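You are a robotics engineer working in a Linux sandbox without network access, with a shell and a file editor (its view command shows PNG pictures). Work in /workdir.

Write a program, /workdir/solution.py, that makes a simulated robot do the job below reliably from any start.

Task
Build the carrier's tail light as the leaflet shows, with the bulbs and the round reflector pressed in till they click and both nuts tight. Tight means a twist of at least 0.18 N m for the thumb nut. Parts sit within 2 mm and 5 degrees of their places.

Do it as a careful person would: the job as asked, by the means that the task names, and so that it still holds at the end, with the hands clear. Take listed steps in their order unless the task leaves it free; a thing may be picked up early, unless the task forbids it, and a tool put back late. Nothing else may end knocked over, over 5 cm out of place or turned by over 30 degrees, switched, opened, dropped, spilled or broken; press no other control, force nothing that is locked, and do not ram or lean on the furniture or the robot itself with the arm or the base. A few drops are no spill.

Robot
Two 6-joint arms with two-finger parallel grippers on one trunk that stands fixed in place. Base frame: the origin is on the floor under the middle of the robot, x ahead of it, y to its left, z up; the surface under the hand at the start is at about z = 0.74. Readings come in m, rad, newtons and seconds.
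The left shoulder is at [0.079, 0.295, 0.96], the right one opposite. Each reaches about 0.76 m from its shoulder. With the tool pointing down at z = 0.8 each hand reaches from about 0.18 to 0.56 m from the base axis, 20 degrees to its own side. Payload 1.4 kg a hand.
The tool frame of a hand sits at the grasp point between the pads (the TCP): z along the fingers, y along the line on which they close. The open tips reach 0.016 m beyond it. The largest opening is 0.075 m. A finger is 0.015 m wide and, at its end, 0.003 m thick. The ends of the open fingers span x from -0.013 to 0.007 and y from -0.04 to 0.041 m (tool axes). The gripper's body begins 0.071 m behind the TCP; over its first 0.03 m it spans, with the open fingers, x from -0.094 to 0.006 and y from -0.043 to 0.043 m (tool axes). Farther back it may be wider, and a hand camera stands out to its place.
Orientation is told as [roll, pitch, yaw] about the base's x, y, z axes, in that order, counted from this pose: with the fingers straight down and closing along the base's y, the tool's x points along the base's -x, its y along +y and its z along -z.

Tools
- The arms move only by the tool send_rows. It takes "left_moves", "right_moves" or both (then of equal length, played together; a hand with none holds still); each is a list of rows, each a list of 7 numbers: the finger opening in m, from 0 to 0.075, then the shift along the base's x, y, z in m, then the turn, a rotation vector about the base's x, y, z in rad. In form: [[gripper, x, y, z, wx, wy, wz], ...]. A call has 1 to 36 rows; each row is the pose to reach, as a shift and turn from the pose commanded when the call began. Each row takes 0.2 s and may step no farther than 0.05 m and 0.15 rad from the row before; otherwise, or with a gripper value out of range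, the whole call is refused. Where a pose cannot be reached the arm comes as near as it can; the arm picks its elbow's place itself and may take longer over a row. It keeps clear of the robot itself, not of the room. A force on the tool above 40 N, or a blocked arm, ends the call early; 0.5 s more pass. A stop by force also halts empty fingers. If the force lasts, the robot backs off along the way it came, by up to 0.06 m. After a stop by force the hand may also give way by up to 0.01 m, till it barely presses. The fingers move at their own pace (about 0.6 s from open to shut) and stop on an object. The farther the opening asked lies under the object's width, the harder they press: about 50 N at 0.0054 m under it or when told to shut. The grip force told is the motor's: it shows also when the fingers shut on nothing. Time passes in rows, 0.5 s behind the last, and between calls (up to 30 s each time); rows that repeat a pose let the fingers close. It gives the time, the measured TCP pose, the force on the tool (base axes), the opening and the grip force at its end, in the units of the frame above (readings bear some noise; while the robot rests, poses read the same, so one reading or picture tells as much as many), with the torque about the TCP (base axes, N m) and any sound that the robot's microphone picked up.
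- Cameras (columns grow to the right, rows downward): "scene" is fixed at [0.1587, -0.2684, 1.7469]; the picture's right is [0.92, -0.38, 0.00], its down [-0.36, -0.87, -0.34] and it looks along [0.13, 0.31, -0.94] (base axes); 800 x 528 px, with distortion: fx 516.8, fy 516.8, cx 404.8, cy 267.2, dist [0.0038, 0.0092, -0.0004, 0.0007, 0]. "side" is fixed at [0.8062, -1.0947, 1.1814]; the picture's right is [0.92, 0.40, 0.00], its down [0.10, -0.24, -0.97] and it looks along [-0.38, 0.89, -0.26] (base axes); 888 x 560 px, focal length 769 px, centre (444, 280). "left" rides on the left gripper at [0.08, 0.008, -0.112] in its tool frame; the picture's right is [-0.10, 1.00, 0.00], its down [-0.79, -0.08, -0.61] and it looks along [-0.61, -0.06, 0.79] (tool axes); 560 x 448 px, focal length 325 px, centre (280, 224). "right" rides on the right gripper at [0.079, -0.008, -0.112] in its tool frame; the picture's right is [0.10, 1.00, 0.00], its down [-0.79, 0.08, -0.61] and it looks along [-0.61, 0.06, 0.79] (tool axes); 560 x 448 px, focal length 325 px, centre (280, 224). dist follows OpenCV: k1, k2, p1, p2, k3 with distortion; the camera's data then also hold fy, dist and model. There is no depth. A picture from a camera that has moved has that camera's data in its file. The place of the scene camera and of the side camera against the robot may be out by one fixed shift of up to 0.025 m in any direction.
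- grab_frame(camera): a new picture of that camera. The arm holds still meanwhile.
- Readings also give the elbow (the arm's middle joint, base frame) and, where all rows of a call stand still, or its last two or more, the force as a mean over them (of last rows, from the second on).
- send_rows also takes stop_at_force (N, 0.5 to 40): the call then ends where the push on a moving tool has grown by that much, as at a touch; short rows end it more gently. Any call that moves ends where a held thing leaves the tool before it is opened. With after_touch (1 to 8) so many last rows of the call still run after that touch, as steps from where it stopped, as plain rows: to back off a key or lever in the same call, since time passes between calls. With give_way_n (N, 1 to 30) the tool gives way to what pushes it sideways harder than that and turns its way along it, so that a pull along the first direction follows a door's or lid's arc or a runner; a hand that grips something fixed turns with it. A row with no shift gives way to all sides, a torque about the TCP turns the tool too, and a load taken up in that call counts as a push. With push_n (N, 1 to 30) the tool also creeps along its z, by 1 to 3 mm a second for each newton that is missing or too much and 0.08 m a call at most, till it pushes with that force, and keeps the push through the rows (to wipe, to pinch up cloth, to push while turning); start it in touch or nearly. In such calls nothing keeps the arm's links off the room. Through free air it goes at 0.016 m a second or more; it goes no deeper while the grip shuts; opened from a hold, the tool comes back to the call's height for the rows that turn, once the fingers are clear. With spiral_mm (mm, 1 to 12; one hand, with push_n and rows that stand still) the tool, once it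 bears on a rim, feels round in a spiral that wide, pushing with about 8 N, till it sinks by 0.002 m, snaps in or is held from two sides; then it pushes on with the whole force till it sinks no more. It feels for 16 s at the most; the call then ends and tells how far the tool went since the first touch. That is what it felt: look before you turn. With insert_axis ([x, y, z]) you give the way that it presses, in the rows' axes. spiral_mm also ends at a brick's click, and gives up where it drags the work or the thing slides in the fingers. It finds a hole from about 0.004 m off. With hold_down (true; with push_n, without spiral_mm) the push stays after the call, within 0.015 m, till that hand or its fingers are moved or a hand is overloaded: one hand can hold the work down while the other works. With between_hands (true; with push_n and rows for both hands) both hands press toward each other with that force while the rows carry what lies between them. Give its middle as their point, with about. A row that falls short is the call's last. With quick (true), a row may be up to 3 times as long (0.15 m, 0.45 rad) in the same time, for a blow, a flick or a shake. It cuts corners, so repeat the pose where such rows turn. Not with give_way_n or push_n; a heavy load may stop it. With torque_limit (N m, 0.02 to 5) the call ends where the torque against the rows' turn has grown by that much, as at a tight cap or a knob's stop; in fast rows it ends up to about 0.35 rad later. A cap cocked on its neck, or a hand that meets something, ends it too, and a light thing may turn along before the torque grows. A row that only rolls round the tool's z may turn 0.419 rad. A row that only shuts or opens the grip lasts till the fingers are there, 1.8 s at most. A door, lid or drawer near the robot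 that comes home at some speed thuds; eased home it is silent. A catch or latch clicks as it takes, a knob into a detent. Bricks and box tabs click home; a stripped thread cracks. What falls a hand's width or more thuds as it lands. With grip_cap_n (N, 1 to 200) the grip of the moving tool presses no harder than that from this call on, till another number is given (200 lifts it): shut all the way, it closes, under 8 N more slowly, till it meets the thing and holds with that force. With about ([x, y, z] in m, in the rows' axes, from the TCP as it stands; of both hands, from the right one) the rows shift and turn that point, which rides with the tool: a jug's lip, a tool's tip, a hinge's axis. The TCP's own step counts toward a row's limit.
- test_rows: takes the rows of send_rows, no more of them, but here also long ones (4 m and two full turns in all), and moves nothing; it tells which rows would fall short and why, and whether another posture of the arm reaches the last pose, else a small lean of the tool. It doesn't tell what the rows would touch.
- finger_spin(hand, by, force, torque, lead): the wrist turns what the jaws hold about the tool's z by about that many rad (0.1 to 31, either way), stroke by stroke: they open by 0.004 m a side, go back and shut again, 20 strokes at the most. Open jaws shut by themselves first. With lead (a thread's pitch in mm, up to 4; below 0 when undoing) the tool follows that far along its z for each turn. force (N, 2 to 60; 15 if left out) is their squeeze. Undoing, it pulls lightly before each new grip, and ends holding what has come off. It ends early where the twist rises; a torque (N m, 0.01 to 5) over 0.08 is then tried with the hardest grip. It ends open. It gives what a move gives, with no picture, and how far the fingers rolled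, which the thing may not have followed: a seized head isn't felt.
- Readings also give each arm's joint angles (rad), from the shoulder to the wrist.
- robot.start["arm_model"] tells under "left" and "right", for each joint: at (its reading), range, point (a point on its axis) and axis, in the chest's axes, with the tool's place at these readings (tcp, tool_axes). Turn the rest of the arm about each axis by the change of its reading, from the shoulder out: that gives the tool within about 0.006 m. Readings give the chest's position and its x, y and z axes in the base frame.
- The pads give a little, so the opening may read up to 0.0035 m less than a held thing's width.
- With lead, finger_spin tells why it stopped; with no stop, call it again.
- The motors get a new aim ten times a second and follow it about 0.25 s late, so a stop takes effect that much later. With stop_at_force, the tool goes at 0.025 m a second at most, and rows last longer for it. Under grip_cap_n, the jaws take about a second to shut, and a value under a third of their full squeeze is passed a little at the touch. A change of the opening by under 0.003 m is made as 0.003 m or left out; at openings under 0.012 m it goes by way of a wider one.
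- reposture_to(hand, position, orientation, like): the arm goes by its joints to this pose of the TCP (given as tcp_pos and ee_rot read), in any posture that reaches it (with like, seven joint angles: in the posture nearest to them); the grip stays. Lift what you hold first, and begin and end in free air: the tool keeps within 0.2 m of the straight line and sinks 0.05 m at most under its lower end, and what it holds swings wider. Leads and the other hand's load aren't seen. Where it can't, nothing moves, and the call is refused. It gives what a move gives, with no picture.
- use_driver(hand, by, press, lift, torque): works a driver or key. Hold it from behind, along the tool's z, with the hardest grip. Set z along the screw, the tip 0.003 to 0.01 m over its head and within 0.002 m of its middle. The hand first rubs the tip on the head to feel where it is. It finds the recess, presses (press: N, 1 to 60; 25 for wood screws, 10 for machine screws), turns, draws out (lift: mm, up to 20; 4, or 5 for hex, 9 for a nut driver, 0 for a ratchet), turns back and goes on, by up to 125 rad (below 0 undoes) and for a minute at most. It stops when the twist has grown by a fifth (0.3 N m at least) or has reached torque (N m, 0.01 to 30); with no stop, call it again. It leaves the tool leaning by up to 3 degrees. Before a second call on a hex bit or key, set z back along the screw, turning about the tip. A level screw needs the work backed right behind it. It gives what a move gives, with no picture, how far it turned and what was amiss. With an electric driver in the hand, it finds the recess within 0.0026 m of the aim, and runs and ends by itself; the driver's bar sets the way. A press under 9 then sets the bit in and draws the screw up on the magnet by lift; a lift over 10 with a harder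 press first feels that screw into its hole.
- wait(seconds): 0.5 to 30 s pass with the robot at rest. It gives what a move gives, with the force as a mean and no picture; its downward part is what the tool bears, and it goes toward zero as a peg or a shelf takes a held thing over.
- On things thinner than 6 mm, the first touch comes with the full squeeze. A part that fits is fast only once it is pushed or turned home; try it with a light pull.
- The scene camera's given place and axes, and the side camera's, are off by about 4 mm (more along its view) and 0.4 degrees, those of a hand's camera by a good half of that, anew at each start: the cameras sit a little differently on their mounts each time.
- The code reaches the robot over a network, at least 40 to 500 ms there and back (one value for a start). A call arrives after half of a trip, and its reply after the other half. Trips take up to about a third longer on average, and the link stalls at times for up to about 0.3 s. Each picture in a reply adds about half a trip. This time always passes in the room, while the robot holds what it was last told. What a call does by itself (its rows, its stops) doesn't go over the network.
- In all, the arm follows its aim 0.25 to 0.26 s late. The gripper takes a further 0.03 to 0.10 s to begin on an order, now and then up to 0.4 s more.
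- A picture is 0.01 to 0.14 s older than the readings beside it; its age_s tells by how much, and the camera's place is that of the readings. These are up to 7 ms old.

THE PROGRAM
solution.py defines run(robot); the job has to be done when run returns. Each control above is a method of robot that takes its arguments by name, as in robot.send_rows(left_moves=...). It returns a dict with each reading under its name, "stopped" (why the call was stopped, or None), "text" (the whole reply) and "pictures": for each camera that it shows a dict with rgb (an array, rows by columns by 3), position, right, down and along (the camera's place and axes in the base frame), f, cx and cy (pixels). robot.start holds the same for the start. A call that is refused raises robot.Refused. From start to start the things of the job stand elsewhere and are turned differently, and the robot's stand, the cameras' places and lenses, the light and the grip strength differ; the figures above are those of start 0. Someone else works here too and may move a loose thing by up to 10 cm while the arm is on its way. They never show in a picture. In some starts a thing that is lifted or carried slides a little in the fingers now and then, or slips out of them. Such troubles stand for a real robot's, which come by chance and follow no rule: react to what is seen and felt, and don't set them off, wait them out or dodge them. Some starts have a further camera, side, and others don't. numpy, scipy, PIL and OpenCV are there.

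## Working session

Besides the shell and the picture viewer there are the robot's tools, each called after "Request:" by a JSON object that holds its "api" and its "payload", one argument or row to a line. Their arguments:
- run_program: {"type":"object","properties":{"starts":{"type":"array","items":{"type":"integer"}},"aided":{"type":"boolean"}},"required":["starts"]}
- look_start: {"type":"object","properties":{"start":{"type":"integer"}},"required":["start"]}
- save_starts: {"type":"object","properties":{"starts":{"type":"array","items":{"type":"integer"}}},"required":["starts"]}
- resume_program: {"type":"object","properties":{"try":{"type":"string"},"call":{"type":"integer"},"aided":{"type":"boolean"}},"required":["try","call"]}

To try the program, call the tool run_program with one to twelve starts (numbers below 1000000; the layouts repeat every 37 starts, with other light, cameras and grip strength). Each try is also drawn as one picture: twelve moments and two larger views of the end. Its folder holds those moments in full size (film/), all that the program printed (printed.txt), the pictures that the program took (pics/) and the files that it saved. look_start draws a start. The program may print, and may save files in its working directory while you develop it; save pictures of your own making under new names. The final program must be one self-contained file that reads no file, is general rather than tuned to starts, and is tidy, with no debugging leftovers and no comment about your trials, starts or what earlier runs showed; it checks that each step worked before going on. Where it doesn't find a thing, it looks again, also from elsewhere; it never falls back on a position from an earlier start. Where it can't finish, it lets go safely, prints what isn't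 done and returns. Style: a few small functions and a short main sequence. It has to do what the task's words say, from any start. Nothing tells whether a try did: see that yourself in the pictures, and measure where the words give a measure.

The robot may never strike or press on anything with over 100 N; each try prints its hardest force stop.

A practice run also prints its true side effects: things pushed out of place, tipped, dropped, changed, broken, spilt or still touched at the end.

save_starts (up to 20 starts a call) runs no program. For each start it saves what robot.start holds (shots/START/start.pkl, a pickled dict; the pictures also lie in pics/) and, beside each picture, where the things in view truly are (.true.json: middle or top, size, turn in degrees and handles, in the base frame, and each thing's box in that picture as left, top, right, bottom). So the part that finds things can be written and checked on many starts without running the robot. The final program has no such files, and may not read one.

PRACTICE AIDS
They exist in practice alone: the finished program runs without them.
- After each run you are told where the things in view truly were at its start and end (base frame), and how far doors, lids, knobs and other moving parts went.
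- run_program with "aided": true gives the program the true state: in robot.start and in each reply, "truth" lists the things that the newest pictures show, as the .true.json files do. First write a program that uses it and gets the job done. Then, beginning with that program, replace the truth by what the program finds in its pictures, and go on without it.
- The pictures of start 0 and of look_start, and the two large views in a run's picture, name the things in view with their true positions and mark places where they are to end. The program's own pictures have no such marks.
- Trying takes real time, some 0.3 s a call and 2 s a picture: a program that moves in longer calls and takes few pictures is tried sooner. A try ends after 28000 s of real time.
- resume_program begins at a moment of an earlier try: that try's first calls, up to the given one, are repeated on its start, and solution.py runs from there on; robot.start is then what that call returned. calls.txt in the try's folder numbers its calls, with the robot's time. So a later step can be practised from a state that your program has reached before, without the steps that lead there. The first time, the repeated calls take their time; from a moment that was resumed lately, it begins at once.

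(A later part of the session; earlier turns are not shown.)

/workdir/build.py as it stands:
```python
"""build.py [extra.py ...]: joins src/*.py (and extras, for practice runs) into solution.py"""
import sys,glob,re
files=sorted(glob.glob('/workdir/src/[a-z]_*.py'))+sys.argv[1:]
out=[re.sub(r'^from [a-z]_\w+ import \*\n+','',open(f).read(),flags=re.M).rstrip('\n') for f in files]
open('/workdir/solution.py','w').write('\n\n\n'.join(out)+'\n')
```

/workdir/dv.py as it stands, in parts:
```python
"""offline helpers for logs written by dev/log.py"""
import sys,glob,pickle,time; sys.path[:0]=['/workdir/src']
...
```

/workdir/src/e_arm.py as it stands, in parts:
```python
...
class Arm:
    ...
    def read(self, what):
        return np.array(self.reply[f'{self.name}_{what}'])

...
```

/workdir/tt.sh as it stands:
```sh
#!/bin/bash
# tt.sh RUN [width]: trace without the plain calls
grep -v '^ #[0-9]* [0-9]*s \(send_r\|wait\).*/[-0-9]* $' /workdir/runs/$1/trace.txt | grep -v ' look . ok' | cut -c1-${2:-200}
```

Request:
{"api": "run_program", "payload": {
  "starts": [7,8,9,10,11,12,14,15],
  "aided": true
}}

```text
start 7: the program crashed; ended at 11 s after 5 calls; force stops 0; side effects: none; picture: runs/027_start7/film.png
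truly, at the start (base frame, m): reflector cup middle [0.463, 0.322, 0.76], turned -90.0 degrees; orange lens middle [0.206, 0.229, 0.773], turned 124.0 degrees; reflector cup middle [0.609, 0.295, 0.751], turned -126.0 degrees; red lens middle [0.21, 0.114, 0.773], turned 95.0 degrees; reflector cup middle [0.347, 0.265, 0.76], turned -49.0 degrees; red lens middle [0.217, -0.267, 0.773], turned -15.0 degrees; reflector cup middle [0.282, 0.286, 0.76], turned 179.0 degrees; white lens middle [0.24, -0.061, 0.773], turned -121.0 degrees; reflector cup middle [0.208, 0.024, 0.76], turned 103.0 degrees; red lens middle [0.197, 0.325, 0.773], turned -28.0 degrees; lens bezel middle [0.47, 0.02, 0.763], turned -90.0 degrees; push-fit bulb middle [0.4, -0.206, 0.767], turned -90.0 degrees; push-fit bulb middle [0.502, -0.201, 0.758], turned -98.0 degrees; push-fit bulb middle [0.435, -0.287, 0.758], turned 177.0 degrees; push-fit bulb middle [0.345, -0.227, 0.767], turned -90.0 degrees; push-fit bulb middle [0.287, -0.323, 0.749], turned -83.0 degrees
truly, at the end (base frame, m): reflector cup middle [0.463, 0.322, 0.76], turned -90.0 degrees; orange lens middle [0.206, 0.229, 0.773], turned 124.0 degrees; reflector cup middle [0.609, 0.295, 0.751], turned -126.0 degrees; red lens middle [0.21, 0.114, 0.773], turned 95.0 degrees; reflector cup middle [0.347, 0.265, 0.76], turned -49.0 degrees; red lens middle [0.217, -0.267, 0.773], turned -15.0 degrees; reflector cup middle [0.282, 0.286, 0.76], turned 179.0 degrees; white lens middle [0.24, -0.061, 0.773], turned -121.0 degrees; reflector cup middle [0.208, 0.024, 0.76], turned 103.0 degrees; red lens middle [0.197, 0.325, 0.773], turned -28.0 degrees; lens bezel middle [0.47, 0.02, 0.763], turned -90.0 degrees; push-fit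 bulb middle [0.4, -0.206, 0.767], turned -90.0 degrees; push-fit bulb middle [0.502, -0.201, 0.758], turned -98.0 degrees; push-fit bulb middle [0.435, -0.287, 0.758], turned 177.0 degrees; push-fit bulb middle [0.345, -0.227, 0.767], turned -90.0 degrees; push-fit bulb middle [0.287, -0.323, 0.749], turned -83.0 degrees
Traceback (most recent call last):
  File "solution.py", line 1763, in run
    try: _run(robot)
         ~~~~^^^^^^^
  File "solution.py", line 1620, in run
    bench.find_missing()
    ~~~~~~~~~~~~~~~~~~^^
  File "solution.py", line 1734, in find_missing_logged
    old = list(b.parts); tr('FIND', near is not None and mm(near)); _find_missing(b, near)
                                                                    ~~~~~~~~~~~~~^^^^^^^^^
  File "solution.py", line 1135, in find_missing
    self.take_stock(self.survey(aside), self.places())
                    ~~~~~~~~~~~^^^^^^^
  File "solution.py", line 1096, in survey
    views += [self.look_at(np.array([x + aside, (y - aside) * arm.side, BOARD]), 0.33, [arm]) for x, y in places][1:]
              ~~~~~~~~~~~~^^^^^^^^^^^^^^^^^^^^^^^^^^^^^^^^^^^^^^^^^^^^^^^^^^^^^^^^^^^^^^^^^^^
  File "solution.py", line 1088, in look_at
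    return self.look()
           ~~~~~~~~~^^
  File "solution.py", line 1063, in look
    return self.arm.look(self.solids(), self.held)
           ~~~~~~~~~~~~~^^^^^^^^^^^^^^^^^^^^^^^^^^
  File "solution.py", line 1661, in look_logged
    tr(' #%d look %s' % (v.number, self.name[0]), 'ok' if v.located else 'UNLOCATED', 'tool', mm(v.tool[:3, 3]), 'corr', mm((v.tool - prior @ inverse(self.camera()))[:3, 3]), 'n', len(getattr(v, 'found', ())), '%.2f' % np.sum(getattr(v, 'found', 0)) / max(1, len(getattr(v, 'found', ()))))
                                                                                                                                                                                                                  ~~~~~~~~~~~~~~~~~~~~~~~~~~~~~~~~~~~~~~~~^~~~~~~~~~~~~~~~~~~~~~~~~~~~~~~~~~~~~~
TypeError: unsupported operand type(s) for /: 'str' and 'int'

start 8: the program crashed; ended at 10 s after 5 calls; force stops 0; side effects: none; picture: runs/027_start8/film.png
truly, at the start (base frame, m): reflector cup middle [0.705, 0.283, 0.751], turned 90.0 degrees; orange lens middle [0.307, 0.218, 0.773], turned 54.0 degrees; reflector cup middle [0.555, 0.294, 0.76], turned 61.0 degrees; red lens middle [0.295, 0.121, 0.773], turned 167.0 degrees; reflector cup middle [0.445, 0.264, 0.76], turned -153.0 degrees; red lens middle [0.329, -0.162, 0.773], turned -90.0 degrees; reflector cup middle [0.348, -0.005, 0.76], turned 64.0 degrees; white lens middle [0.329, -0.078, 0.773], turned -90.0 degrees; reflector cup middle [0.413, 0.359, 0.757], turned 3.0 degrees; red lens middle [0.318, 0.345, 0.773], turned 101.0 degrees; lens bezel middle [0.57, 0.02, 0.763], turned -90.0 degrees; push-fit bulb middle [0.5, -0.206, 0.767], turned -90.0 degrees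; push-fit bulb middle [0.605, -0.191, 0.758], turned -89.0 degrees; push-fit bulb middle [0.5, -0.29, 0.767], turned -90.0 degrees; push-fit bulb middle [0.432, -0.302, 0.758], turned -15.0 degrees; push-fit bulb middle [0.322, -0.303, 0.758], turned 13.0 degrees
truly, at the end (base frame, m): reflector cup middle [0.705, 0.283, 0.751], turned 90.0 degrees; orange lens middle [0.307, 0.218, 0.773], turned 54.0 degrees; reflector cup middle [0.555, 0.294, 0.76], turned 61.0 degrees; red lens middle [0.295, 0.121, 0.773], turned 167.0 degrees; reflector cup middle [0.445, 0.264, 0.76], turned -153.0 degrees; red lens middle [0.329, -0.162, 0.773], turned -90.0 degrees; reflector cup middle [0.348, -0.005, 0.76], turned 64.0 degrees; white lens middle [0.329, -0.078, 0.773], turned -90.0 degrees; reflector cup middle [0.413, 0.359, 0.757], turned 3.0 degrees; red lens middle [0.318, 0.345, 0.773], turned 101.0 degrees; lens bezel middle [0.57, 0.02, 0.763], turned -90.0 degrees; push-fit bulb middle [0.5, -0.206, 0.767], turned -90.0 degrees; push-fit bulb middle [0.605, -0.191, 0.758], turned -89.0 degrees; push-fit bulb middle [0.5, -0.29, 0.767], turned -90.0 degrees; push-fit bulb middle [0.432, -0.302, 0.758], turned -15.0 degrees; push-fit bulb middle [0.322, -0.303, 0.758], turned 13.0 degrees
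Traceback (most recent call last):
  File "solution.py", line 1763, in run
    try: _run(robot)
         ~~~~^^^^^^^
  File "solution.py", line 1620, in run
    bench.find_missing()
    ~~~~~~~~~~~~~~~~~~^^
  File "solution.py", line 1734, in find_missing_logged
    old = list(b.parts); tr('FIND', near is not None and mm(near)); _find_missing(b, near)
                                                                    ~~~~~~~~~~~~~^^^^^^^^^
  File "solution.py", line 1135, in find_missing
    self.take_stock(self.survey(aside), self.places())
                    ~~~~~~~~~~~^^^^^^^
  File "solution.py", line 1096, in survey
    views += [self.look_at(np.array([x + aside, (y - aside) * arm.side, BOARD]), 0.33, [arm]) for x, y in places][1:]
              ~~~~~~~~~~~~^^^^^^^^^^^^^^^^^^^^^^^^^^^^^^^^^^^^^^^^^^^^^^^^^^^^^^^^^^^^^^^^^^^
  File "solution.py", line 1088, in look_at
    return self.look()
           ~~~~~~~~~^^
  File "solution.py", line 1063, in look
    return self.arm.look(self.solids(), self.held)
           ~~~~~~~~~~~~~^^^^^^^^^^^^^^^^^^^^^^^^^^
  File "solution.py", line 1661, in look_logged
    tr(' #%d look %s' % (v.number, self.name[0]), 'ok' if v.located else 'UNLOCATED', 'tool', mm(v.tool[:3, 3]), 'corr', mm((v.tool - prior @ inverse(self.camera()))[:3, 3]), 'n', len(getattr(v, 'found', ())), '%.2f' % np.sum(getattr(v, 'found', 0)) / max(1, len(getattr(v, 'found', ()))))
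                                                                                                                                                                                                                  ~~~~~~~~~~~~~~~~~~~~~~~~~~~~~~~~~~~~~~~~^~~~~~~~~~~~~~~~~~~~~~~~~~~~~~~~~~~~~~
TypeError: unsupported operand type(s) for /: 'str' and 'int'

start 9: the program crashed; ended at 13 s after 5 calls; force stops 0; side effects: none; picture: runs/027_start9/film.png
truly, at the start (base frame, m): reflector cup middle [0.625, 0.222, 0.751], turned -44.0 degrees; orange lens middle [0.279, 0.102, 0.773], turned -90.0 degrees; reflector cup middle [0.458, 0.24, 0.76], turned -100.0 degrees; red lens middle [0.276, -0.062, 0.773], turned -138.0 degrees; reflector cup middle [0.389, 0.264, 0.755], turned 72.0 degrees; red lens middle [0.279, -0.262, 0.773], turned -90.0 degrees; reflector cup middle [0.441, 0.154, 0.76], turned -90.0 degrees; white lens middle [0.258, 0.025, 0.773], turned 165.0 degrees; reflector cup middle [0.367, 0.176, 0.76], turned 139.0 degrees; red lens middle [0.275, 0.237, 0.773], turned 96.0 degrees; lens bezel middle [0.52, -0.08, 0.763], turned -90.0 degrees; push-fit bulb middle [0.494, -0.381, 0.758], turned -99.0 degrees; push-fit bulb middle [0.577, -0.318, 0.749], turned -124.0 degrees; push-fit bulb middle [0.45, -0.39, 0.767], turned -90.0 degrees; push-fit bulb middle [0.203, -0.247, 0.749], turned -170.0 degrees; push-fit bulb middle [0.348, -0.362, 0.758], turned -123.0 degrees
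truly, at the end (base frame, m): reflector cup middle [0.625, 0.222, 0.751], turned -44.0 degrees; orange lens middle [0.279, 0.102, 0.773], turned -90.0 degrees; reflector cup middle [0.458, 0.24, 0.76], turned -100.0 degrees; red lens middle [0.276, -0.062, 0.773], turned -138.0 degrees; reflector cup middle [0.389, 0.264, 0.755], turned 72.0 degrees; red lens middle [0.279, -0.262, 0.773], turned -90.0 degrees; reflector cup middle [0.441, 0.154, 0.76], turned -90.0 degrees; white lens middle [0.258, 0.025, 0.773], turned 165.0 degrees; reflector cup middle [0.367, 0.176, 0.76], turned 139.0 degrees; red lens middle [0.275, 0.237, 0.773], turned 96.0 degrees; lens bezel middle [0.52, -0.08, 0.763], turned -90.0 degrees; push-fit bulb middle [0.494, -0.381, 0.758], turned -99.0 degrees; push-fit bulb middle [0.577, -0.318, 0.749], turned -124.0 degrees; push-fit bulb middle [0.45, -0.39, 0.767], turned -90.0 degrees; push-fit bulb middle [0.203, -0.247, 0.749], turned -170.0 degrees; push-fit bulb middle [0.348, -0.362, 0.758], turned -123.0 degrees
Traceback (most recent call last):
  File "solution.py", line 1763, in run
    try: _run(robot)
         ~~~~^^^^^^^
  File "solution.py", line 1620, in run
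    bench.find_missing()
    ~~~~~~~~~~~~~~~~~~^^
  File "solution.py", line 1734, in find_missing_logged
    old = list(b.parts); tr('FIND', near is not None and mm(near)); _find_missing(b, near)
                                                                    ~~~~~~~~~~~~~^^^^^^^^^
  File "solution.py", line 1135, in find_missing
    self.take_stock(self.survey(aside), self.places())
                    ~~~~~~~~~~~^^^^^^^
  File "solution.py", line 1096, in survey
    views += [self.look_at(np.array([x + aside, (y - aside) * arm.side, BOARD]), 0.33, [arm]) for x, y in places][1:]
              ~~~~~~~~~~~~^^^^^^^^^^^^^^^^^^^^^^^^^^^^^^^^^^^^^^^^^^^^^^^^^^^^^^^^^^^^^^^^^^^
  File "solution.py", line 1088, in look_at
    return self.look()
           ~~~~~~~~~^^
  File "solution.py", line 1063, in look
    return self.arm.look(self.solids(), self.held)
           ~~~~~~~~~~~~~^^^^^^^^^^^^^^^^^^^^^^^^^^
  File "solution.py", line 1661, in look_logged
    tr(' #%d look %s' % (v.number, self.name[0]), 'ok' if v.located else 'UNLOCATED', 'tool', mm(v.tool[:3, 3]), 'corr', mm((v.tool - prior @ inverse(self.camera()))[:3, 3]), 'n', len(getattr(v, 'found', ())), '%.2f' % np.sum(getattr(v, 'found', 0)) / max(1, len(getattr(v, 'found', ()))))
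                                                                                                                                                                                                                  ~~~~~~~~~~~~~~~~~~~~~~~~~~~~~~~~~~~~~~~~^~~~~~~~~~~~~~~~~~~~~~~~~~~~~~~~~~~~~~
TypeError: unsupported operand type(s) for /: 'str' and 'int'

start 10: the program crashed; ended at 11 s after 5 calls; force stops 0; side effects: none; picture: runs/027_start10/film.png
truly, at the start (base frame, m): reflector cup middle [0.452, 0.235, 0.76], turned 110.0 degrees; orange lens middle [0.229, 0.152, 0.773], turned -90.0 degrees; reflector cup middle [0.573, 0.267, 0.751], turned 6.0 degrees; red lens middle [0.229, 0.068, 0.773], turned -90.0 degrees; reflector cup middle [0.391, 0.272, 0.76], turned -90.0 degrees; red lens middle [0.229, -0.212, 0.773], turned -90.0 degrees; reflector cup middle [0.253, -0.018, 0.76], turned 97.0 degrees; white lens middle [0.209, -0.111, 0.773], turned 138.0 degrees; reflector cup middle [0.283, 0.31, 0.756], turned -5.0 degrees; red lens middle [0.205, 0.265, 0.773], turned -159.0 degrees; lens bezel middle [0.47, -0.03, 0.763], turned -90.0 degrees; push-fit bulb middle [0.525, -0.077, 0.752], turned -27.0 degrees; push-fit bulb middle [0.564, -0.35, 0.75], turned 174.0 degrees; push-fit bulb middle [0.532, -0.284, 0.749], turned -132.0 degrees; push-fit bulb middle [0.305, -0.266, 0.758], turned 75.0 degrees; push-fit bulb middle [0.246, -0.265, 0.758], turned 101.0 degrees
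truly, at the end (base frame, m): reflector cup middle [0.452, 0.235, 0.76], turned 110.0 degrees; orange lens middle [0.229, 0.152, 0.773], turned -90.0 degrees; reflector cup middle [0.573, 0.267, 0.751], turned 6.0 degrees; red lens middle [0.229, 0.068, 0.773], turned -90.0 degrees; reflector cup middle [0.391, 0.272, 0.76], turned -90.0 degrees; red lens middle [0.229, -0.212, 0.773], turned -90.0 degrees; reflector cup middle [0.253, -0.018, 0.76], turned 97.0 degrees; white lens middle [0.209, -0.111, 0.773], turned 138.0 degrees; reflector cup middle [0.283, 0.31, 0.756], turned -5.0 degrees; red lens middle [0.205, 0.265, 0.773], turned -159.0 degrees; lens bezel middle [0.47, -0.03, 0.763], turned -90.0 degrees; push-fit bulb middle [0.525, -0.077, 0.752], turned -27.0 degrees; push-fit bulb middle [0.564, -0.35, 0.75], turned 174.0 degrees; push-fit bulb middle [0.532, -0.284, 0.749], turned -132.0 degrees; push-fit bulb middle [0.305, -0.266, 0.758], turned 75.0 degrees; push-fit bulb middle [0.246, -0.265, 0.758], turned 101.0 degrees
Traceback (most recent call last):
  File "solution.py", line 1763, in run
    try: _run(robot)
         ~~~~^^^^^^^
  File "solution.py", line 1620, in run
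    bench.find_missing()
    ~~~~~~~~~~~~~~~~~~^^
  File "solution.py", line 1734, in find_missing_logged
    old = list(b.parts); tr('FIND', near is not None and mm(near)); _find_missing(b, near)
                                                                    ~~~~~~~~~~~~~^^^^^^^^^
  File "solution.py", line 1135, in find_missing
    self.take_stock(self.survey(aside), self.places())
                    ~~~~~~~~~~~^^^^^^^
  File "solution.py", line 1096, in survey
    views += [self.look_at(np.array([x + aside, (y - aside) * arm.side, BOARD]), 0.33, [arm]) for x, y in places][1:]
              ~~~~~~~~~~~~^^^^^^^^^^^^^^^^^^^^^^^^^^^^^^^^^^^^^^^^^^^^^^^^^^^^^^^^^^^^^^^^^^^
  File "solution.py", line 1088, in look_at
    return self.look()
           ~~~~~~~~~^^
  File "solution.py", line 1063, in look
    return self.arm.look(self.solids(), self.held)
           ~~~~~~~~~~~~~^^^^^^^^^^^^^^^^^^^^^^^^^^
  File "solution.py", line 1661, in look_logged
    tr(' #%d look %s' % (v.number, self.name[0]), 'ok' if v.located else 'UNLOCATED', 'tool', mm(v.tool[:3, 3]), 'corr', mm((v.tool - prior @ inverse(self.camera()))[:3, 3]), 'n', len(getattr(v, 'found', ())), '%.2f' % np.sum(getattr(v, 'found', 0)) / max(1, len(getattr(v, 'found', ()))))
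                                                                                                                                                                                                                  ~~~~~~~~~~~~~~~~~~~~~~~~~~~~~~~~~~~~~~~~^~~~~~~~~~~~~~~~~~~~~~~~~~~~~~~~~~~~~~
TypeError: unsupported operand type(s) for /: 'str' and 'int'

start 11: the program crashed; ended at 13 s after 5 calls; force stops 0; side effects: none; picture: runs/027_start11/film.png
truly, at the start (base frame, m): reflector cup middle [0.58, 0.233, 0.76], turned 157.0 degrees; orange lens middle [0.399, 0.201, 0.773], turned 73.0 degrees; reflector cup middle [0.664, 0.262, 0.751], turned -179.0 degrees; red lens middle [0.297, 0.014, 0.773], turned 170.0 degrees; reflector cup middle [0.491, 0.272, 0.76], turned -90.0 degrees; red lens middle [0.335, -0.371, 0.77], turned -179.0 degrees; reflector cup middle [0.332, -0.058, 0.76], turned 113.0 degrees; white lens middle [0.323, -0.18, 0.773], turned 137.0 degrees; reflector cup middle [0.392, 0.291, 0.76], turned 53.0 degrees; red lens middle [0.319, 0.284, 0.773], turned 22.0 degrees; lens bezel middle [0.57, -0.03, 0.763], turned -90.0 degrees; push-fit bulb middle [0.658, -0.321, 0.749], turned -6.0 degrees; push-fit bulb middle [0.606, -0.319, 0.758], turned -174.0 degrees; push-fit bulb middle [0.5, -0.34, 0.767], turned -90.0 degrees; push-fit bulb middle [0.47, -0.304, 0.758], turned 63.0 degrees; push-fit bulb middle [0.329, -0.284, 0.758], turned 122.0 degrees
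truly, at the end (base frame, m): reflector cup middle [0.58, 0.233, 0.76], turned 157.0 degrees; orange lens middle [0.399, 0.201, 0.773], turned 73.0 degrees; reflector cup middle [0.664, 0.262, 0.751], turned -179.0 degrees; red lens middle [0.297, 0.014, 0.773], turned 170.0 degrees; reflector cup middle [0.491, 0.272, 0.76], turned -90.0 degrees; red lens middle [0.335, -0.371, 0.77], turned -179.0 degrees; reflector cup middle [0.332, -0.058, 0.76], turned 113.0 degrees; white lens middle [0.323, -0.18, 0.773], turned 137.0 degrees; reflector cup middle [0.392, 0.291, 0.76], turned 53.0 degrees; red lens middle [0.319, 0.284, 0.773], turned 22.0 degrees; lens bezel middle [0.57, -0.03, 0.763], turned -90.0 degrees; push-fit bulb middle [0.658, -0.321, 0.749], turned -6.0 degrees; push-fit bulb middle [0.606, -0.319, 0.758], turned -174.0 degrees; push-fit bulb middle [0.5, -0.34, 0.767], turned -90.0 degrees; push-fit bulb middle [0.47, -0.304, 0.758], turned 63.0 degrees; push-fit bulb middle [0.329, -0.284, 0.758], turned 122.0 degrees
Traceback (most recent call last):
  File "solution.py", line 1763, in run
    try: _run(robot)
         ~~~~^^^^^^^
  File "solution.py", line 1620, in run
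    bench.find_missing()
    ~~~~~~~~~~~~~~~~~~^^
  File "solution.py", line 1734, in find_missing_logged
    old = list(b.parts); tr('FIND', near is not None and mm(near)); _find_missing(b, near)
                                                                    ~~~~~~~~~~~~~^^^^^^^^^
  File "solution.py", line 1135, in find_missing
    self.take_stock(self.survey(aside), self.places())
                    ~~~~~~~~~~~^^^^^^^
  File "solution.py", line 1096, in survey
    views += [self.look_at(np.array([x + aside, (y - aside) * arm.side, BOARD]), 0.33, [arm]) for x, y in places][1:]
              ~~~~~~~~~~~~^^^^^^^^^^^^^^^^^^^^^^^^^^^^^^^^^^^^^^^^^^^^^^^^^^^^^^^^^^^^^^^^^^^
  File "solution.py", line 1088, in look_at
    return self.look()
           ~~~~~~~~~^^
  File "solution.py", line 1063, in look
    return self.arm.look(self.solids(), self.held)
           ~~~~~~~~~~~~~^^^^^^^^^^^^^^^^^^^^^^^^^^
  File "solution.py", line 1661, in look_logged
    tr(' #%d look %s' % (v.number, self.name[0]), 'ok' if v.located else 'UNLOCATED', 'tool', mm(v.tool[:3, 3]), 'corr', mm((v.tool - prior @ inverse(self.camera()))[:3, 3]), 'n', len(getattr(v, 'found', ())), '%.2f' % np.sum(getattr(v, 'found', 0)) / max(1, len(getattr(v, 'found', ()))))
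                                                                                                                                                                                                                  ~~~~~~~~~~~~~~~~~~~~~~~~~~~~~~~~~~~~~~~~^~~~~~~~~~~~~~~~~~~~~~~~~~~~~~~~~~~~~~
TypeError: unsupported operand type(s) for /: 'str' and 'int'

start 12: the program crashed; ended at 9 s after 5 calls; force stops 0; side effects: none; picture: runs/027_start12/film.png
truly, at the start (base frame, m): reflector cup middle [0.539, 0.372, 0.76], turned 165.0 degrees; orange lens middle [0.255, 0.2, 0.773], turned 72.0 degrees; reflector cup middle [0.641, 0.347, 0.751], turned -79.0 degrees; red lens middle [0.282, 0.105, 0.773], turned -80.0 degrees; reflector cup middle [0.441, 0.372, 0.76], turned -90.0 degrees; red lens middle [0.253, -0.248, 0.773], turned -52.0 degrees; reflector cup middle [0.441, 0.304, 0.76], turned -90.0 degrees; white lens middle [0.246, 0.009, 0.773], turned -106.0 degrees; reflector cup middle [0.374, 0.309, 0.76], turned 164.0 degrees; red lens middle [0.251, 0.359, 0.773], turned 124.0 degrees; lens bezel middle [0.52, 0.07, 0.763], turned -90.0 degrees; push-fit bulb middle [0.49, -0.171, 0.758], turned 42.0 degrees; push-fit bulb middle [0.557, -0.139, 0.758], turned -8.0 degrees; push-fit bulb middle [0.45, -0.24, 0.767], turned -90.0 degrees; push-fit bulb middle [0.239, -0.125, 0.758], turned -97.0 degrees; push-fit bulb middle [0.302, -0.102, 0.758], turned -1.0 degrees
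truly, at the end (base frame, m): reflector cup middle [0.539, 0.372, 0.76], turned 165.0 degrees; orange lens middle [0.255, 0.2, 0.773], turned 72.0 degrees; reflector cup middle [0.641, 0.347, 0.751], turned -79.0 degrees; red lens middle [0.282, 0.105, 0.773], turned -80.0 degrees; reflector cup middle [0.441, 0.372, 0.76], turned -90.0 degrees; red lens middle [0.253, -0.248, 0.773], turned -52.0 degrees; reflector cup middle [0.441, 0.304, 0.76], turned -90.0 degrees; white lens middle [0.246, 0.009, 0.773], turned -106.0 degrees; reflector cup middle [0.374, 0.309, 0.76], turned 164.0 degrees; red lens middle [0.251, 0.359, 0.773], turned 124.0 degrees; lens bezel middle [0.52, 0.07, 0.763], turned -90.0 degrees; push-fit bulb middle [0.49, -0.171, 0.758], turned 42.0 degrees; push-fit bulb middle [0.557, -0.139, 0.758], turned -8.0 degrees; push-fit bulb middle [0.45, -0.24, 0.767], turned -90.0 degrees; push-fit bulb middle [0.239, -0.125, 0.758], turned -97.0 degrees; push-fit bulb middle [0.302, -0.102, 0.758], turned -1.0 degrees
Traceback (most recent call last):
  File "solution.py", line 1763, in run
    try: _run(robot)
         ~~~~^^^^^^^
  File "solution.py", line 1620, in run
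    bench.find_missing()
    ~~~~~~~~~~~~~~~~~~^^
  File "solution.py", line 1734, in find_missing_logged
    old = list(b.parts); tr('FIND', near is not None and mm(near)); _find_missing(b, near)
                                                                    ~~~~~~~~~~~~~^^^^^^^^^
  File "solution.py", line 1135, in find_missing
    self.take_stock(self.survey(aside), self.places())
                    ~~~~~~~~~~~^^^^^^^
  File "solution.py", line 1096, in survey
    views += [self.look_at(np.array([x + aside, (y - aside) * arm.side, BOARD]), 0.33, [arm]) for x, y in places][1:]
              ~~~~~~~~~~~~^^^^^^^^^^^^^^^^^^^^^^^^^^^^^^^^^^^^^^^^^^^^^^^^^^^^^^^^^^^^^^^^^^^
  File "solution.py", line 1088, in look_at
    return self.look()
           ~~~~~~~~~^^
  File "solution.py", line 1063, in look
    return self.arm.look(self.solids(), self.held)
           ~~~~~~~~~~~~~^^^^^^^^^^^^^^^^^^^^^^^^^^
  File "solution.py", line 1661, in look_logged
    tr(' #%d look %s' % (v.number, self.name[0]), 'ok' if v.located else 'UNLOCATED', 'tool', mm(v.tool[:3, 3]), 'corr', mm((v.tool - prior @ inverse(self.camera()))[:3, 3]), 'n', len(getattr(v, 'found', ())), '%.2f' % np.sum(getattr(v, 'found', 0)) / max(1, len(getattr(v, 'found', ()))))
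                                                                                                                                                                                                                  ~~~~~~~~~~~~~~~~~~~~~~~~~~~~~~~~~~~~~~~~^~~~~~~~~~~~~~~~~~~~~~~~~~~~~~~~~~~~~~
TypeError: unsupported operand type(s) for /: 'str' and 'int'

start 14: the program crashed; ended at 15 s after 6 calls; force stops 0; side effects: none; picture: runs/027_start14/film.png
truly, at the start (base frame, m): reflector cup middle [0.677, 0.196, 0.751], turned -36.0 degrees; orange lens middle [0.296, 0.112, 0.773], turned -79.0 degrees; reflector cup middle [0.566, 0.187, 0.76], turned 129.0 degrees; red lens middle [0.317, -0.01, 0.773], turned -121.0 degrees; reflector cup middle [0.491, 0.222, 0.76], turned -90.0 degrees; red lens middle [0.325, -0.296, 0.773], turned -165.0 degrees; reflector cup middle [0.451, 0.162, 0.76], turned 26.0 degrees; white lens middle [0.341, -0.145, 0.773], turned -156.0 degrees; reflector cup middle [0.325, 0.247, 0.76], turned 88.0 degrees; red lens middle [0.395, 0.271, 0.769], turned -67.0 degrees; lens bezel middle [0.57, -0.08, 0.763], turned -90.0 degrees; push-fit bulb middle [0.6, -0.296, 0.758], turned 71.0 degrees; push-fit bulb middle [0.635, -0.366, 0.749], turned 85.0 degrees; push-fit bulb middle [0.5, -0.39, 0.767], turned -90.0 degrees; push-fit bulb middle [0.321, -0.369, 0.758], turned -155.0 degrees; push-fit bulb middle [0.46, -0.407, 0.758], turned -60.0 degrees
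truly, at the end (base frame, m): reflector cup middle [0.677, 0.196, 0.751], turned -36.0 degrees; orange lens middle [0.296, 0.112, 0.773], turned -79.0 degrees; reflector cup middle [0.566, 0.187, 0.76], turned 129.0 degrees; red lens middle [0.317, -0.01, 0.773], turned -121.0 degrees; reflector cup middle [0.491, 0.222, 0.76], turned -90.0 degrees; red lens middle [0.325, -0.296, 0.773], turned -165.0 degrees; reflector cup middle [0.451, 0.162, 0.76], turned 26.0 degrees; white lens middle [0.341, -0.145, 0.773], turned -156.0 degrees; reflector cup middle [0.325, 0.247, 0.76], turned 88.0 degrees; red lens middle [0.395, 0.271, 0.769], turned -67.0 degrees; lens bezel middle [0.57, -0.08, 0.763], turned -90.0 degrees; push-fit bulb middle [0.6, -0.296, 0.758], turned 71.0 degrees; push-fit bulb middle [0.635, -0.366, 0.749], turned 85.0 degrees; push-fit bulb middle [0.5, -0.39, 0.767], turned -90.0 degrees; push-fit bulb middle [0.321, -0.369, 0.758], turned -155.0 degrees; push-fit bulb middle [0.46, -0.407, 0.758], turned -60.0 degrees
Traceback (most recent call last):
  File "solution.py", line 1763, in run
    try: _run(robot)
         ~~~~^^^^^^^
  File "solution.py", line 1620, in run
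    bench.find_missing()
    ~~~~~~~~~~~~~~~~~~^^
  File "solution.py", line 1734, in find_missing_logged
    old = list(b.parts); tr('FIND', near is not None and mm(near)); _find_missing(b, near)
                                                                    ~~~~~~~~~~~~~^^^^^^^^^
  File "solution.py", line 1135, in find_missing
    self.take_stock(self.survey(aside), self.places())
                    ~~~~~~~~~~~^^^^^^^
  File "solution.py", line 1096, in survey
    views += [self.look_at(np.array([x + aside, (y - aside) * arm.side, BOARD]), 0.33, [arm]) for x, y in places][1:]
              ~~~~~~~~~~~~^^^^^^^^^^^^^^^^^^^^^^^^^^^^^^^^^^^^^^^^^^^^^^^^^^^^^^^^^^^^^^^^^^^
  File "solution.py", line 1088, in look_at
    return self.look()
           ~~~~~~~~~^^
  File "solution.py", line 1063, in look
    return self.arm.look(self.solids(), self.held)
           ~~~~~~~~~~~~~^^^^^^^^^^^^^^^^^^^^^^^^^^
  File "solution.py", line 1661, in look_logged
    tr(' #%d look %s' % (v.number, self.name[0]), 'ok' if v.located else 'UNLOCATED', 'tool', mm(v.tool[:3, 3]), 'corr', mm((v.tool - prior @ inverse(self.camera()))[:3, 3]), 'n', len(getattr(v, 'found', ())), '%.2f' % np.sum(getattr(v, 'found', 0)) / max(1, len(getattr(v, 'found', ()))))
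                                                                                                                                                                                                                  ~~~~~~~~~~~~~~~~~~~~~~~~~~~~~~~~~~~~~~~~^~~~~~~~~~~~~~~~~~~~~~~~~~~~~~~~~~~~~~
TypeError: unsupported operand type(s) for /: 'str' and 'int'

start 15: the program crashed; ended at 11 s after 5 calls; force stops 0; side effects: none; picture: runs/027_start15/film.png
truly, at the start (base frame, m): reflector cup middle [0.424, 0.422, 0.76], turned -23.0 degrees; orange lens middle [0.313, 0.351, 0.773], turned 1.0 degrees; reflector cup middle [0.507, 0.366, 0.76], turned 113.0 degrees; red lens middle [0.215, 0.176, 0.773], turned -160.0 degrees; reflector cup middle [0.523, 0.448, 0.755], turned -80.0 degrees; red lens middle [0.205, -0.047, 0.773], turned 24.0 degrees; reflector cup middle [0.311, 0.462, 0.756], turned -29.0 degrees; white lens middle [0.203, 0.037, 0.773], turned 102.0 degrees; reflector cup middle [0.216, 0.323, 0.76], turned 92.0 degrees; red lens middle [0.229, 0.386, 0.773], turned -90.0 degrees; lens bezel middle [0.47, 0.12, 0.763], turned -90.0 degrees; push-fit bulb middle [0.489, -0.194, 0.758], turned 7.0 degrees; push-fit bulb middle [0.507, -0.092, 0.758], turned 48.0 degrees; push-fit bulb middle [0.4, -0.19, 0.767], turned -90.0 degrees; push-fit bulb middle [0.243, -0.25, 0.75], turned -138.0 degrees; push-fit bulb middle [0.367, -0.23, 0.749], turned -75.0 degrees
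truly, at the end (base frame, m): reflector cup middle [0.424, 0.422, 0.76], turned -23.0 degrees; orange lens middle [0.313, 0.351, 0.773], turned 1.0 degrees; reflector cup middle [0.507, 0.366, 0.76], turned 113.0 degrees; red lens middle [0.215, 0.176, 0.773], turned -160.0 degrees; reflector cup middle [0.523, 0.448, 0.755], turned -80.0 degrees; red lens middle [0.205, -0.047, 0.773], turned 24.0 degrees; reflector cup middle [0.311, 0.462, 0.756], turned -29.0 degrees; white lens middle [0.203, 0.037, 0.773], turned 102.0 degrees; reflector cup middle [0.216, 0.323, 0.76], turned 92.0 degrees; red lens middle [0.229, 0.386, 0.773], turned -90.0 degrees; lens bezel middle [0.47, 0.12, 0.763], turned -90.0 degrees; push-fit bulb middle [0.489, -0.194, 0.758], turned 7.0 degrees; push-fit bulb middle [0.507, -0.092, 0.758], turned 48.0 degrees; push-fit bulb middle [0.4, -0.19, 0.767], turned -90.0 degrees; push-fit bulb middle [0.243, -0.25, 0.75], turned -138.0 degrees; push-fit bulb middle [0.367, -0.23, 0.749], turned -75.0 degrees
Traceback (most recent call last):
  File "solution.py", line 1763, in run
    try: _run(robot)
         ~~~~^^^^^^^
  File "solution.py", line 1620, in run
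    bench.find_missing()
    ~~~~~~~~~~~~~~~~~~^^
  File "solution.py", line 1734, in find_missing_logged
    old = list(b.parts); tr('FIND', near is not None and mm(near)); _find_missing(b, near)
                                                                    ~~~~~~~~~~~~~^^^^^^^^^
  File "solution.py", line 1135, in find_missing
    self.take_stock(self.survey(aside), self.places())
                    ~~~~~~~~~~~^^^^^^^
  File "solution.py", line 1096, in survey
    views += [self.look_at(np.array([x + aside, (y - aside) * arm.side, BOARD]), 0.33, [arm]) for x, y in places][1:]
              ~~~~~~~~~~~~^^^^^^^^^^^^^^^^^^^^^^^^^^^^^^^^^^^^^^^^^^^^^^^^^^^^^^^^^^^^^^^^^^^
  File "solution.py", line 1088, in look_at
    return self.look()
           ~~~~~~~~~^^
  File "solution.py", line 1063, in look
    return self.arm.look(self.solids(), self.held)
           ~~~~~~~~~~~~~^^^^^^^^^^^^^^^^^^^^^^^^^^
  File "solution.py", line 1661, in look_logged
    tr(' #%d look %s' % (v.number, self.name[0]), 'ok' if v.located else 'UNLOCATED', 'tool', mm(v.tool[:3, 3]), 'corr', mm((v.tool - prior @ inverse(self.camera()))[:3, 3]), 'n', len(getattr(v, 'found', ())), '%.2f' % np.sum(getattr(v, 'found', 0)) / max(1, len(getattr(v, 'found', ()))))
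                                                                                                                                                                                                                  ~~~~~~~~~~~~~~~~~~~~~~~~~~~~~~~~~~~~~~~~^~~~~~~~~~~~~~~~~~~~~~~~~~~~~~~~~~~~~~
TypeError: unsupported operand type(s) for /: 'str' and 'int'
```

```bash
cd /workdir && ./py - <<'E'
s=open('dev/log.py').read()
s=s.replace("""'%.2f' % np.sum(getattr(v, 'found', 0)) / max(1, len(getattr(v, 'found', ()))))""","""'%.2f' % (np.sum(getattr(v, 'found', 0)) / max(1, len(getattr(v, 'found', ())))))""")
open('dev/log.py','w').write(s)
E
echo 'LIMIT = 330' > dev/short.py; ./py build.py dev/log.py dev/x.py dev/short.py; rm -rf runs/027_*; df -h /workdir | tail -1
```

```text
/dev/vda        252G  3.2G   78G   4% /
```

Request:
{"api": "run_program", "payload": {
  "starts": [7],
  "aided": true
}}

```text
start 7: the program ran to its end; ended at 235 s after 225 calls; force stops 0; side effects: none; picture: runs/028_start7/film.png
truly, at the start (base frame, m): reflector cup middle [0.463, 0.322, 0.76], turned -90.0 degrees; orange lens middle [0.206, 0.229, 0.773], turned 124.0 degrees; reflector cup middle [0.609, 0.295, 0.751], turned -126.0 degrees; red lens middle [0.21, 0.114, 0.773], turned 95.0 degrees; reflector cup middle [0.347, 0.265, 0.76], turned -49.0 degrees; red lens middle [0.217, -0.267, 0.773], turned -15.0 degrees; reflector cup middle [0.282, 0.286, 0.76], turned 179.0 degrees; white lens middle [0.24, -0.061, 0.773], turned -121.0 degrees; reflector cup middle [0.208, 0.024, 0.76], turned 103.0 degrees; red lens middle [0.197, 0.325, 0.773], turned -28.0 degrees; lens bezel middle [0.47, 0.02, 0.763], turned -90.0 degrees; push-fit bulb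 middle [0.4, -0.206, 0.767], turned -90.0 degrees; push-fit bulb middle [0.502, -0.201, 0.758], turned -98.0 degrees; push-fit bulb middle [0.435, -0.287, 0.758], turned 177.0 degrees; push-fit bulb middle [0.345, -0.227, 0.767], turned -90.0 degrees; push-fit bulb middle [0.287, -0.323, 0.749], turned -83.0 degrees
truly, at the end (base frame, m): reflector cup middle [0.463, 0.322, 0.76], turned -90.0 degrees; orange lens middle [0.206, 0.229, 0.773], turned 124.0 degrees; reflector cup middle [0.609, 0.295, 0.751], turned -126.0 degrees; red lens middle [0.21, 0.114, 0.773], turned 95.0 degrees; reflector cup middle [0.347, 0.265, 0.76], turned -49.0 degrees; red lens middle [0.217, -0.267, 0.773], turned -15.0 degrees; reflector cup middle [0.301, -0.042, 0.76], turned 139.0 degrees; white lens middle [0.24, -0.061, 0.773], turned -121.0 degrees; reflector cup middle [0.208, 0.024, 0.76], turned 103.0 degrees; red lens middle [0.197, 0.325, 0.773], turned -28.0 degrees; lens bezel middle [0.47, 0.02, 0.763], turned -90.0 degrees; push-fit bulb middle [0.4, -0.206, 0.767], turned -90.0 degrees; push-fit bulb middle [0.505, -0.201, 0.758], turned -8.0 degrees; push-fit bulb middle [0.435, -0.285, 0.759], turned 88.0 degrees; push-fit bulb middle [0.345, -0.227, 0.767], turned -90.0 degrees; push-fit bulb middle [0.287, -0.323, 0.749], turned -83.0 degrees
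trying again: the cup does not go into its seat
time up
```

```bash
cd /workdir && ./tt.sh 028_start7 220 | tail -n +20 | grep -v ' look ' | head -90
```

```text
PLAN cup[-0.3 112.4 773.9] ax(1.1 -0.8) chrome -> cup[0.0 0.0 769.0] ax(0.0 0.0) left cost 0.0 lean 0 width 37 tool z [-0.02, 0.01, -1.0]
   hover belief cup 0.34 [0.1 112.8 784.9]
   approached [-0.7 113.2 787.9] miss [0.2 0.3 0.1]
   in hand cup[-2.4 -0.0 24.5] ax(-1.0 0.7) moved [-0.3 0.1 0.1] belief 0.11 OFF 10.2 mid [2.8 111.3 817.2] tilt 2 ['cup[4.0 111.0 807.0] t1 z[0.795, 0.819]']
   in hand cup[-2.7 0.2 24.4] ax(-0.6 0.7) moved [-0.2 0.2 -0.1] belief 0.09 OFF 10.3 mid [-1.0 -4.3 806.2] tilt 1 ['cup[0.0 -5.0 796.0] t2 z[0.784, 0.807]']
   approached [0.0 0.0 784.4] miss [0.4 0.0 -3.2]
   in hand cup[-2.6 0.1 24.4] ax(-0.8 0.8) moved [0.0 -0.1 0.0] belief 0.12 OFF 10.6 mid [-0.5 0.3 792.4] tilt 1 ['cup[1.0 -1.0 782.0] t2 z[0.77, 0.794]']
   step [-5.0] to mouth [-0.3 0.1 -0.6]
   step [-5.0] to mouth [-0.2 0.3 -1.0]
   step [-5.0] to mouth [-0.6 -0.1 -1.0]
   step [8.0] to mouth [-1.9 1.2 3.2]
   approached [0.0 0.0 784.4] miss [-0.2 -0.1 -0.1]
   in hand cup[-2.6 0.0 24.4] ax(-0.8 0.8) moved [0.0 -0.0 -0.0] belief 0.10 OFF 10.3 mid [-0.7 0.2 795.1] tilt 1 ['cup[1.0 -1.0 785.0] t2 z[0.773, 0.796]']
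   step [-5.0] to mouth [-0.5 0.0 -0.7]
   step [-5.0] to mouth [-0.2 0.6 -1.0]
   step [-5.0] to mouth [-0.2 0.7 -1.0]
   step [8.0] to mouth [0.2 1.4 4.5]
   approached [0.0 0.0 784.4] miss [-0.0 0.4 -0.4]
   in hand cup[-2.6 0.0 24.4] ax(-0.8 0.8) moved [-0.0 -0.0 -0.0] belief 0.12 OFF 11.1 mid [-0.3 0.3 795.0] tilt 1 ['cup[1.0 0.0 784.0] t2 z[0.773, 0.796]']
   step [-5.0] to mouth [-0.1 1.4 0.3]
   step [-5.0] to mouth [-0.5 1.4 -0.9]
   step [-5.0] to mouth [-0.4 1.5 -1.2]
   step [8.2] to mouth [-0.4 0.9 5.4]
   approached [0.0 0.0 784.4] miss [0.2 0.0 1.4]
   in hand cup[-2.6 -0.0 24.4] ax(-0.8 0.9) moved [-0.0 -0.0 -0.0] belief 0.12 OFF 10.7 mid [-0.2 0.3 796.7] tilt 1 ['cup[1.0 0.0 786.0] t2 z[0.775, 0.798]']
   step [-5.0] to mouth [-1.4 0.4 0.1]
   step [-5.0] to mouth [-1.4 0.4 -1.3]
   step [-5.0] to mouth [-1.7 0.1 -1.3]
   step [8.3] to mouth [-2.1 0.8 1.5]
   approached [0.0 0.0 784.4] miss [-0.4 0.1 -1.1]
   in hand cup[-2.6 0.0 24.4] ax(-0.8 0.9) moved [0.0 0.1 0.0] belief 0.12 OFF 10.6 mid [-0.5 0.1 794.4] tilt 1 ['cup[1.0 -1.0 784.0] t2 z[0.772, 0.796]']
   step [-5.0] to mouth [-1.1 -0.6 -0.3]
   step [-5.0] to mouth [-1.3 -0.3 -1.3]
   step [-5.0] to mouth [-1.2 -0.2 -1.4]
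   step [8.4] to mouth [-1.5 0.3 3.5]
PRINT trying again: the cup does not go into its seat
   in hand cup[-2.7 0.3 24.2] ax(-0.3 0.9) moved [-0.0 0.2 -0.2] belief 0.05 OFF 10.6 mid [-0.7 0.3 825.3] tilt 1 ['cup[1.0 -1.0 815.0] t1 z[0.803, 0.826]']
   in hand cup[-1.8 0.2 24.8] ax(0.9 0.9) moved [1.2 -0.1 0.6] belief 0.19 OFF 10.6 mid [-70.3 -58.3 775.5] tilt 6 ['cup[-70.0 -60.0 765.0] t7 z[0.751, 0.779]']
   approached [-71.4 -60.0 754.9] miss [-0.1 -0.3 5.2]
   touched down from [-0.1 -0.3 9.2] miss [-0.8 -0.8 8.8] BLOCKED
CHECKPOINT 225 cup5 cpu 27
PRINT time up
END calls 225 cpu 27 real 369 MB 331
```

```bash
cd /workdir && ./tt.sh 028_start7 220 | head -42 | grep -v 'look . ok.*n [0-9][0-9][0-9]' | head -40; grep -n 'look' runs/028_start7/trace.txt | sed -n 17,40p | cut -c1-150
```

```text
FIND False
   examined bulb white [129.4 -220.3 757.7] tilt 88 belief 0.53 moved 0.8 ['bulb[129.0 -221.0 758.0] t90 z[0.749, 0.768]']
FOUND lens[-162.9 94.2 772.7] lens[-155.8 -286.7 772.9] lens[-175.9 305.2 772.3] missing []
CHECKPOINT 45 cup5 cpu 21
   examined cup chrome [-90.9 266.0 760.3] tilt 0 belief 0.60 moved 0.2 ['cup[-91.0 266.0 760.0] t0 z[0.749, 0.771]']
PLAN cup[-90.8 265.9 749.3] ax(-0.3 0.3) chrome -> cup[0.0 112.0 769.0] ax(0.0 0.0) left cost 0.1 lean 5 width 37 tool z [-0.08, -0.0, -1.0]
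   hover belief cup 0.53 [-91.5 266.2 760.2]
   approached [-92.9 266.2 763.3] miss [1.1 -0.0 -0.7]
   in hand cup[-1.5 0.1 25.4] ax(5.0 0.2) moved [0.0 0.2 -0.1] belief 0.48  mid [-87.9 266.4 791.4] tilt 2 ['cup[-88.0 266.0 791.0] t1 z[0.779, 0.802]']
   in hand cup[-0.1 0.2 26.1] ax(1.8 0.1) moved [0.8 0.0 0.7] belief 0.33 OFF 4.5 mid [-1.0 112.2 805.4] tilt 3 ['cup[0.0 112.0 801.0] t0 z[0.79, 0.812]']
   in hand cup[0.3 0.2 25.9] ax(1.1 -0.0) moved [0.3 0.0 -0.2] belief 0.30 OFF 4.4 mid [-1.3 112.1 805.0] tilt 1 ['cup[0.0 111.0 801.0] t3 z[0.789, 0.813]']
   approached [0.0 112.0 784.4] miss [-0.7 0.3 -2.5]
   in hand cup[0.4 0.5 25.9] ax(0.9 -0.2) moved [0.1 0.2 0.0] belief 0.27 OFF 5.1 mid [-1.0 112.7 792.9] tilt 1 ['cup[0.0 112.0 788.0] t3 z[0.776, 0.8]']
   step [-5.0] to mouth [-1.0 0.3 -1.1]
   step [-5.0] to mouth [-0.4 1.1 -6.6]
   touched down from [-0.4 1.1 4.8] miss [-0.6 0.6 4.6] BLOCKED
   inserted cup calls 32
CHECKPOINT 103 cup5 cpu 24
   examined cup chrome [-0.0 112.3 784.9] tilt 1 belief 0.40 moved 1.2 ['cup[1.0 112.0 780.0] t0 z[0.769, 0.791]']
PLAN cup[-0.3 112.4 773.9] ax(1.1 -0.8) chrome -> cup[0.0 0.0 769.0] ax(0.0 0.0) left cost 0.0 lean 0 width 37 tool z [-0.02, 0.01, -1.0]
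   hover belief cup 0.34 [0.1 112.8 784.9]
   approached [-0.7 113.2 787.9] miss [0.2 0.3 0.1]
   in hand cup[-2.4 -0.0 24.5] ax(-1.0 0.7) moved [-0.3 0.1 0.1] belief 0.11 OFF 10.2 mid [2.8 111.3 817.2] tilt 2 ['cup[4.0 111.0 807.0] t1 z[0.795, 0.819]']
   in hand cup[-2.7 0.2 24.4] ax(-0.6 0.7) moved [-0.2 0.2 -0.1] belief 0.09 OFF 10.3 mid [-1.0 -4.3 806.2] tilt 1 ['cup[0.0 -5.0 796.0] t2 z[0.784, 0.807]']
   approached [0.0 0.0 784.4] miss [0.4 0.0 -3.2]
   in hand cup[-2.6 0.1 24.4] ax(-0.8 0.8) moved [0.0 -0.1 0.0] belief 0.12 OFF 10.6 mid [-0.5 0.3 792.4] tilt 1 ['cup[1.0 -1.0 782.0] t2 z[0.77, 0.794]']
   step [-5.0] to mouth [-0.3 0.1 -0.6]
   step [-5.0] to mouth [-0.2 0.3 -1.0]
   step [-5.0] to mouth [-0.6 -0.1 -1.0]
   step [8.0] to mouth [-1.9 1.2 3.2]
   approached [0.0 0.0 784.4] miss [-0.2 -0.1 -0.1]
   in hand cup[-2.6 0.0 24.4] ax(-0.8 0.8) moved [0.0 -0.0 -0.0] belief 0.10 OFF 10.3 mid [-0.7 0.2 795.1] tilt 1 ['cup[1.0 -1.0 785.0] t2 z[0.773, 0.796]']
   step [-5.0] to mouth [-0.5 0.0 -0.7]
   step [-5.0] to mouth [-0.2 0.6 -1.0]
   step [-5.0] to mouth [-0.2 0.7 -1.0]
   step [8.0] to mouth [0.2 1.4 4.5]
   approached [0.0 0.0 784.4] miss [-0.0 0.4 -0.4]
   in hand cup[-2.6 0.0 24.4] ax(-0.8 0.8) moved [-0.0 -0.0 -0.0] belief 0.12 OFF 11.1 mid [-0.3 0.3 795.0] tilt 1 ['cup[1.0 0.0 784.0] t2 z[0.773, 0.796]']
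   step [-5.0] to mouth [-0.1 1.4 0.3]
   step [-5.0] to mouth [-0.5 1.4 -0.9]
39: #39 look r ok tool [55.7 -160.8 955.9] corr [-0.2 -0.3 -0.5] n 330 0.78
41: #41 look r ok tool [-57.3 -108.4 963.9] corr [-0.2 -0.0 0.1] n 458 0.86
43: #43 look r ok tool [125.4 -202.2 827.1] corr [-1.2 0.6 -0.6] n 114 0.89
45: #45 look r ok tool [93.0 -232.8 810.1] corr [-0.7 -0.1 -0.2] n 136 0.86
51: #48 look l ok tool [-106.4 262.6 816.9] corr [-0.8 0.0 -0.1] n 77 0.89
53: #50 look l ok tool [-75.8 284.7 815.6] corr [0.6 0.1 0.5] n 69 0.92
57: #52 look l ok tool [-93.9 265.7 804.4] corr [-1.9 -0.0 -0.1] n 110 0.91
78: #71 look l ok tool [-87.5 266.2 805.8] corr [0.5 0.2 -0.0] n 112 0.92
81: #73 look l ok tool [0.2 111.2 820.4] corr [0.4 -0.3 0.6] n 308 0.90
84: #75 look l ok tool [-0.5 111.3 819.9] corr [-0.8 0.3 -0.2] n 305 0.88
96: #85 look l ok tool [-0.3 111.7 807.9] corr [-0.4 0.2 0.1] n 291 0.89
123: #106 look l ok tool [-9.7 107.4 844.9] corr [0.6 -0.5 0.4] n 236 0.78
125: #108 look l ok tool [-38.3 123.2 829.8] corr [-0.6 0.5 -0.3] n 229 0.86
129: #110 look l ok tool [1.0 110.8 831.3] corr [1.1 0.1 -0.0] n 318 0.88
142: #121 look l ok tool [0.7 112.2 830.7] corr [-0.0 -0.2 -0.4] n 350 0.91
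145: #123 look l ok tool [-3.6 -2.6 819.6] corr [-0.8 -1.5 0.4] n 201 0.81
154: #130 look l ok tool [-3.0 1.7 805.8] corr [-0.7 0.5 0.3] n 198 0.86
166: #136 look l ok tool [-3.2 1.6 808.5] corr [-0.5 0.4 -0.1] n 199 0.81
198: #162 look l ok tool [-2.9 1.7 808.4] corr [-0.3 0.2 0.0] n 199 0.83
213: #171 look l ok tool [-2.7 1.7 810.0] corr [-0.3 0.5 -0.1] n 198 0.84
229: #181 look l ok tool [-3.0 1.5 807.8] corr [-0.1 0.1 0.2] n 196 0.83
260: #206 look l ok tool [-3.3 1.6 838.5] corr [0.2 0.2 -0.2] n 215 0.86
263: #208 look l ok tool [-70.1 -57.7 789.3] corr [-0.6 -0.1 -0.1] n 149 0.84
```

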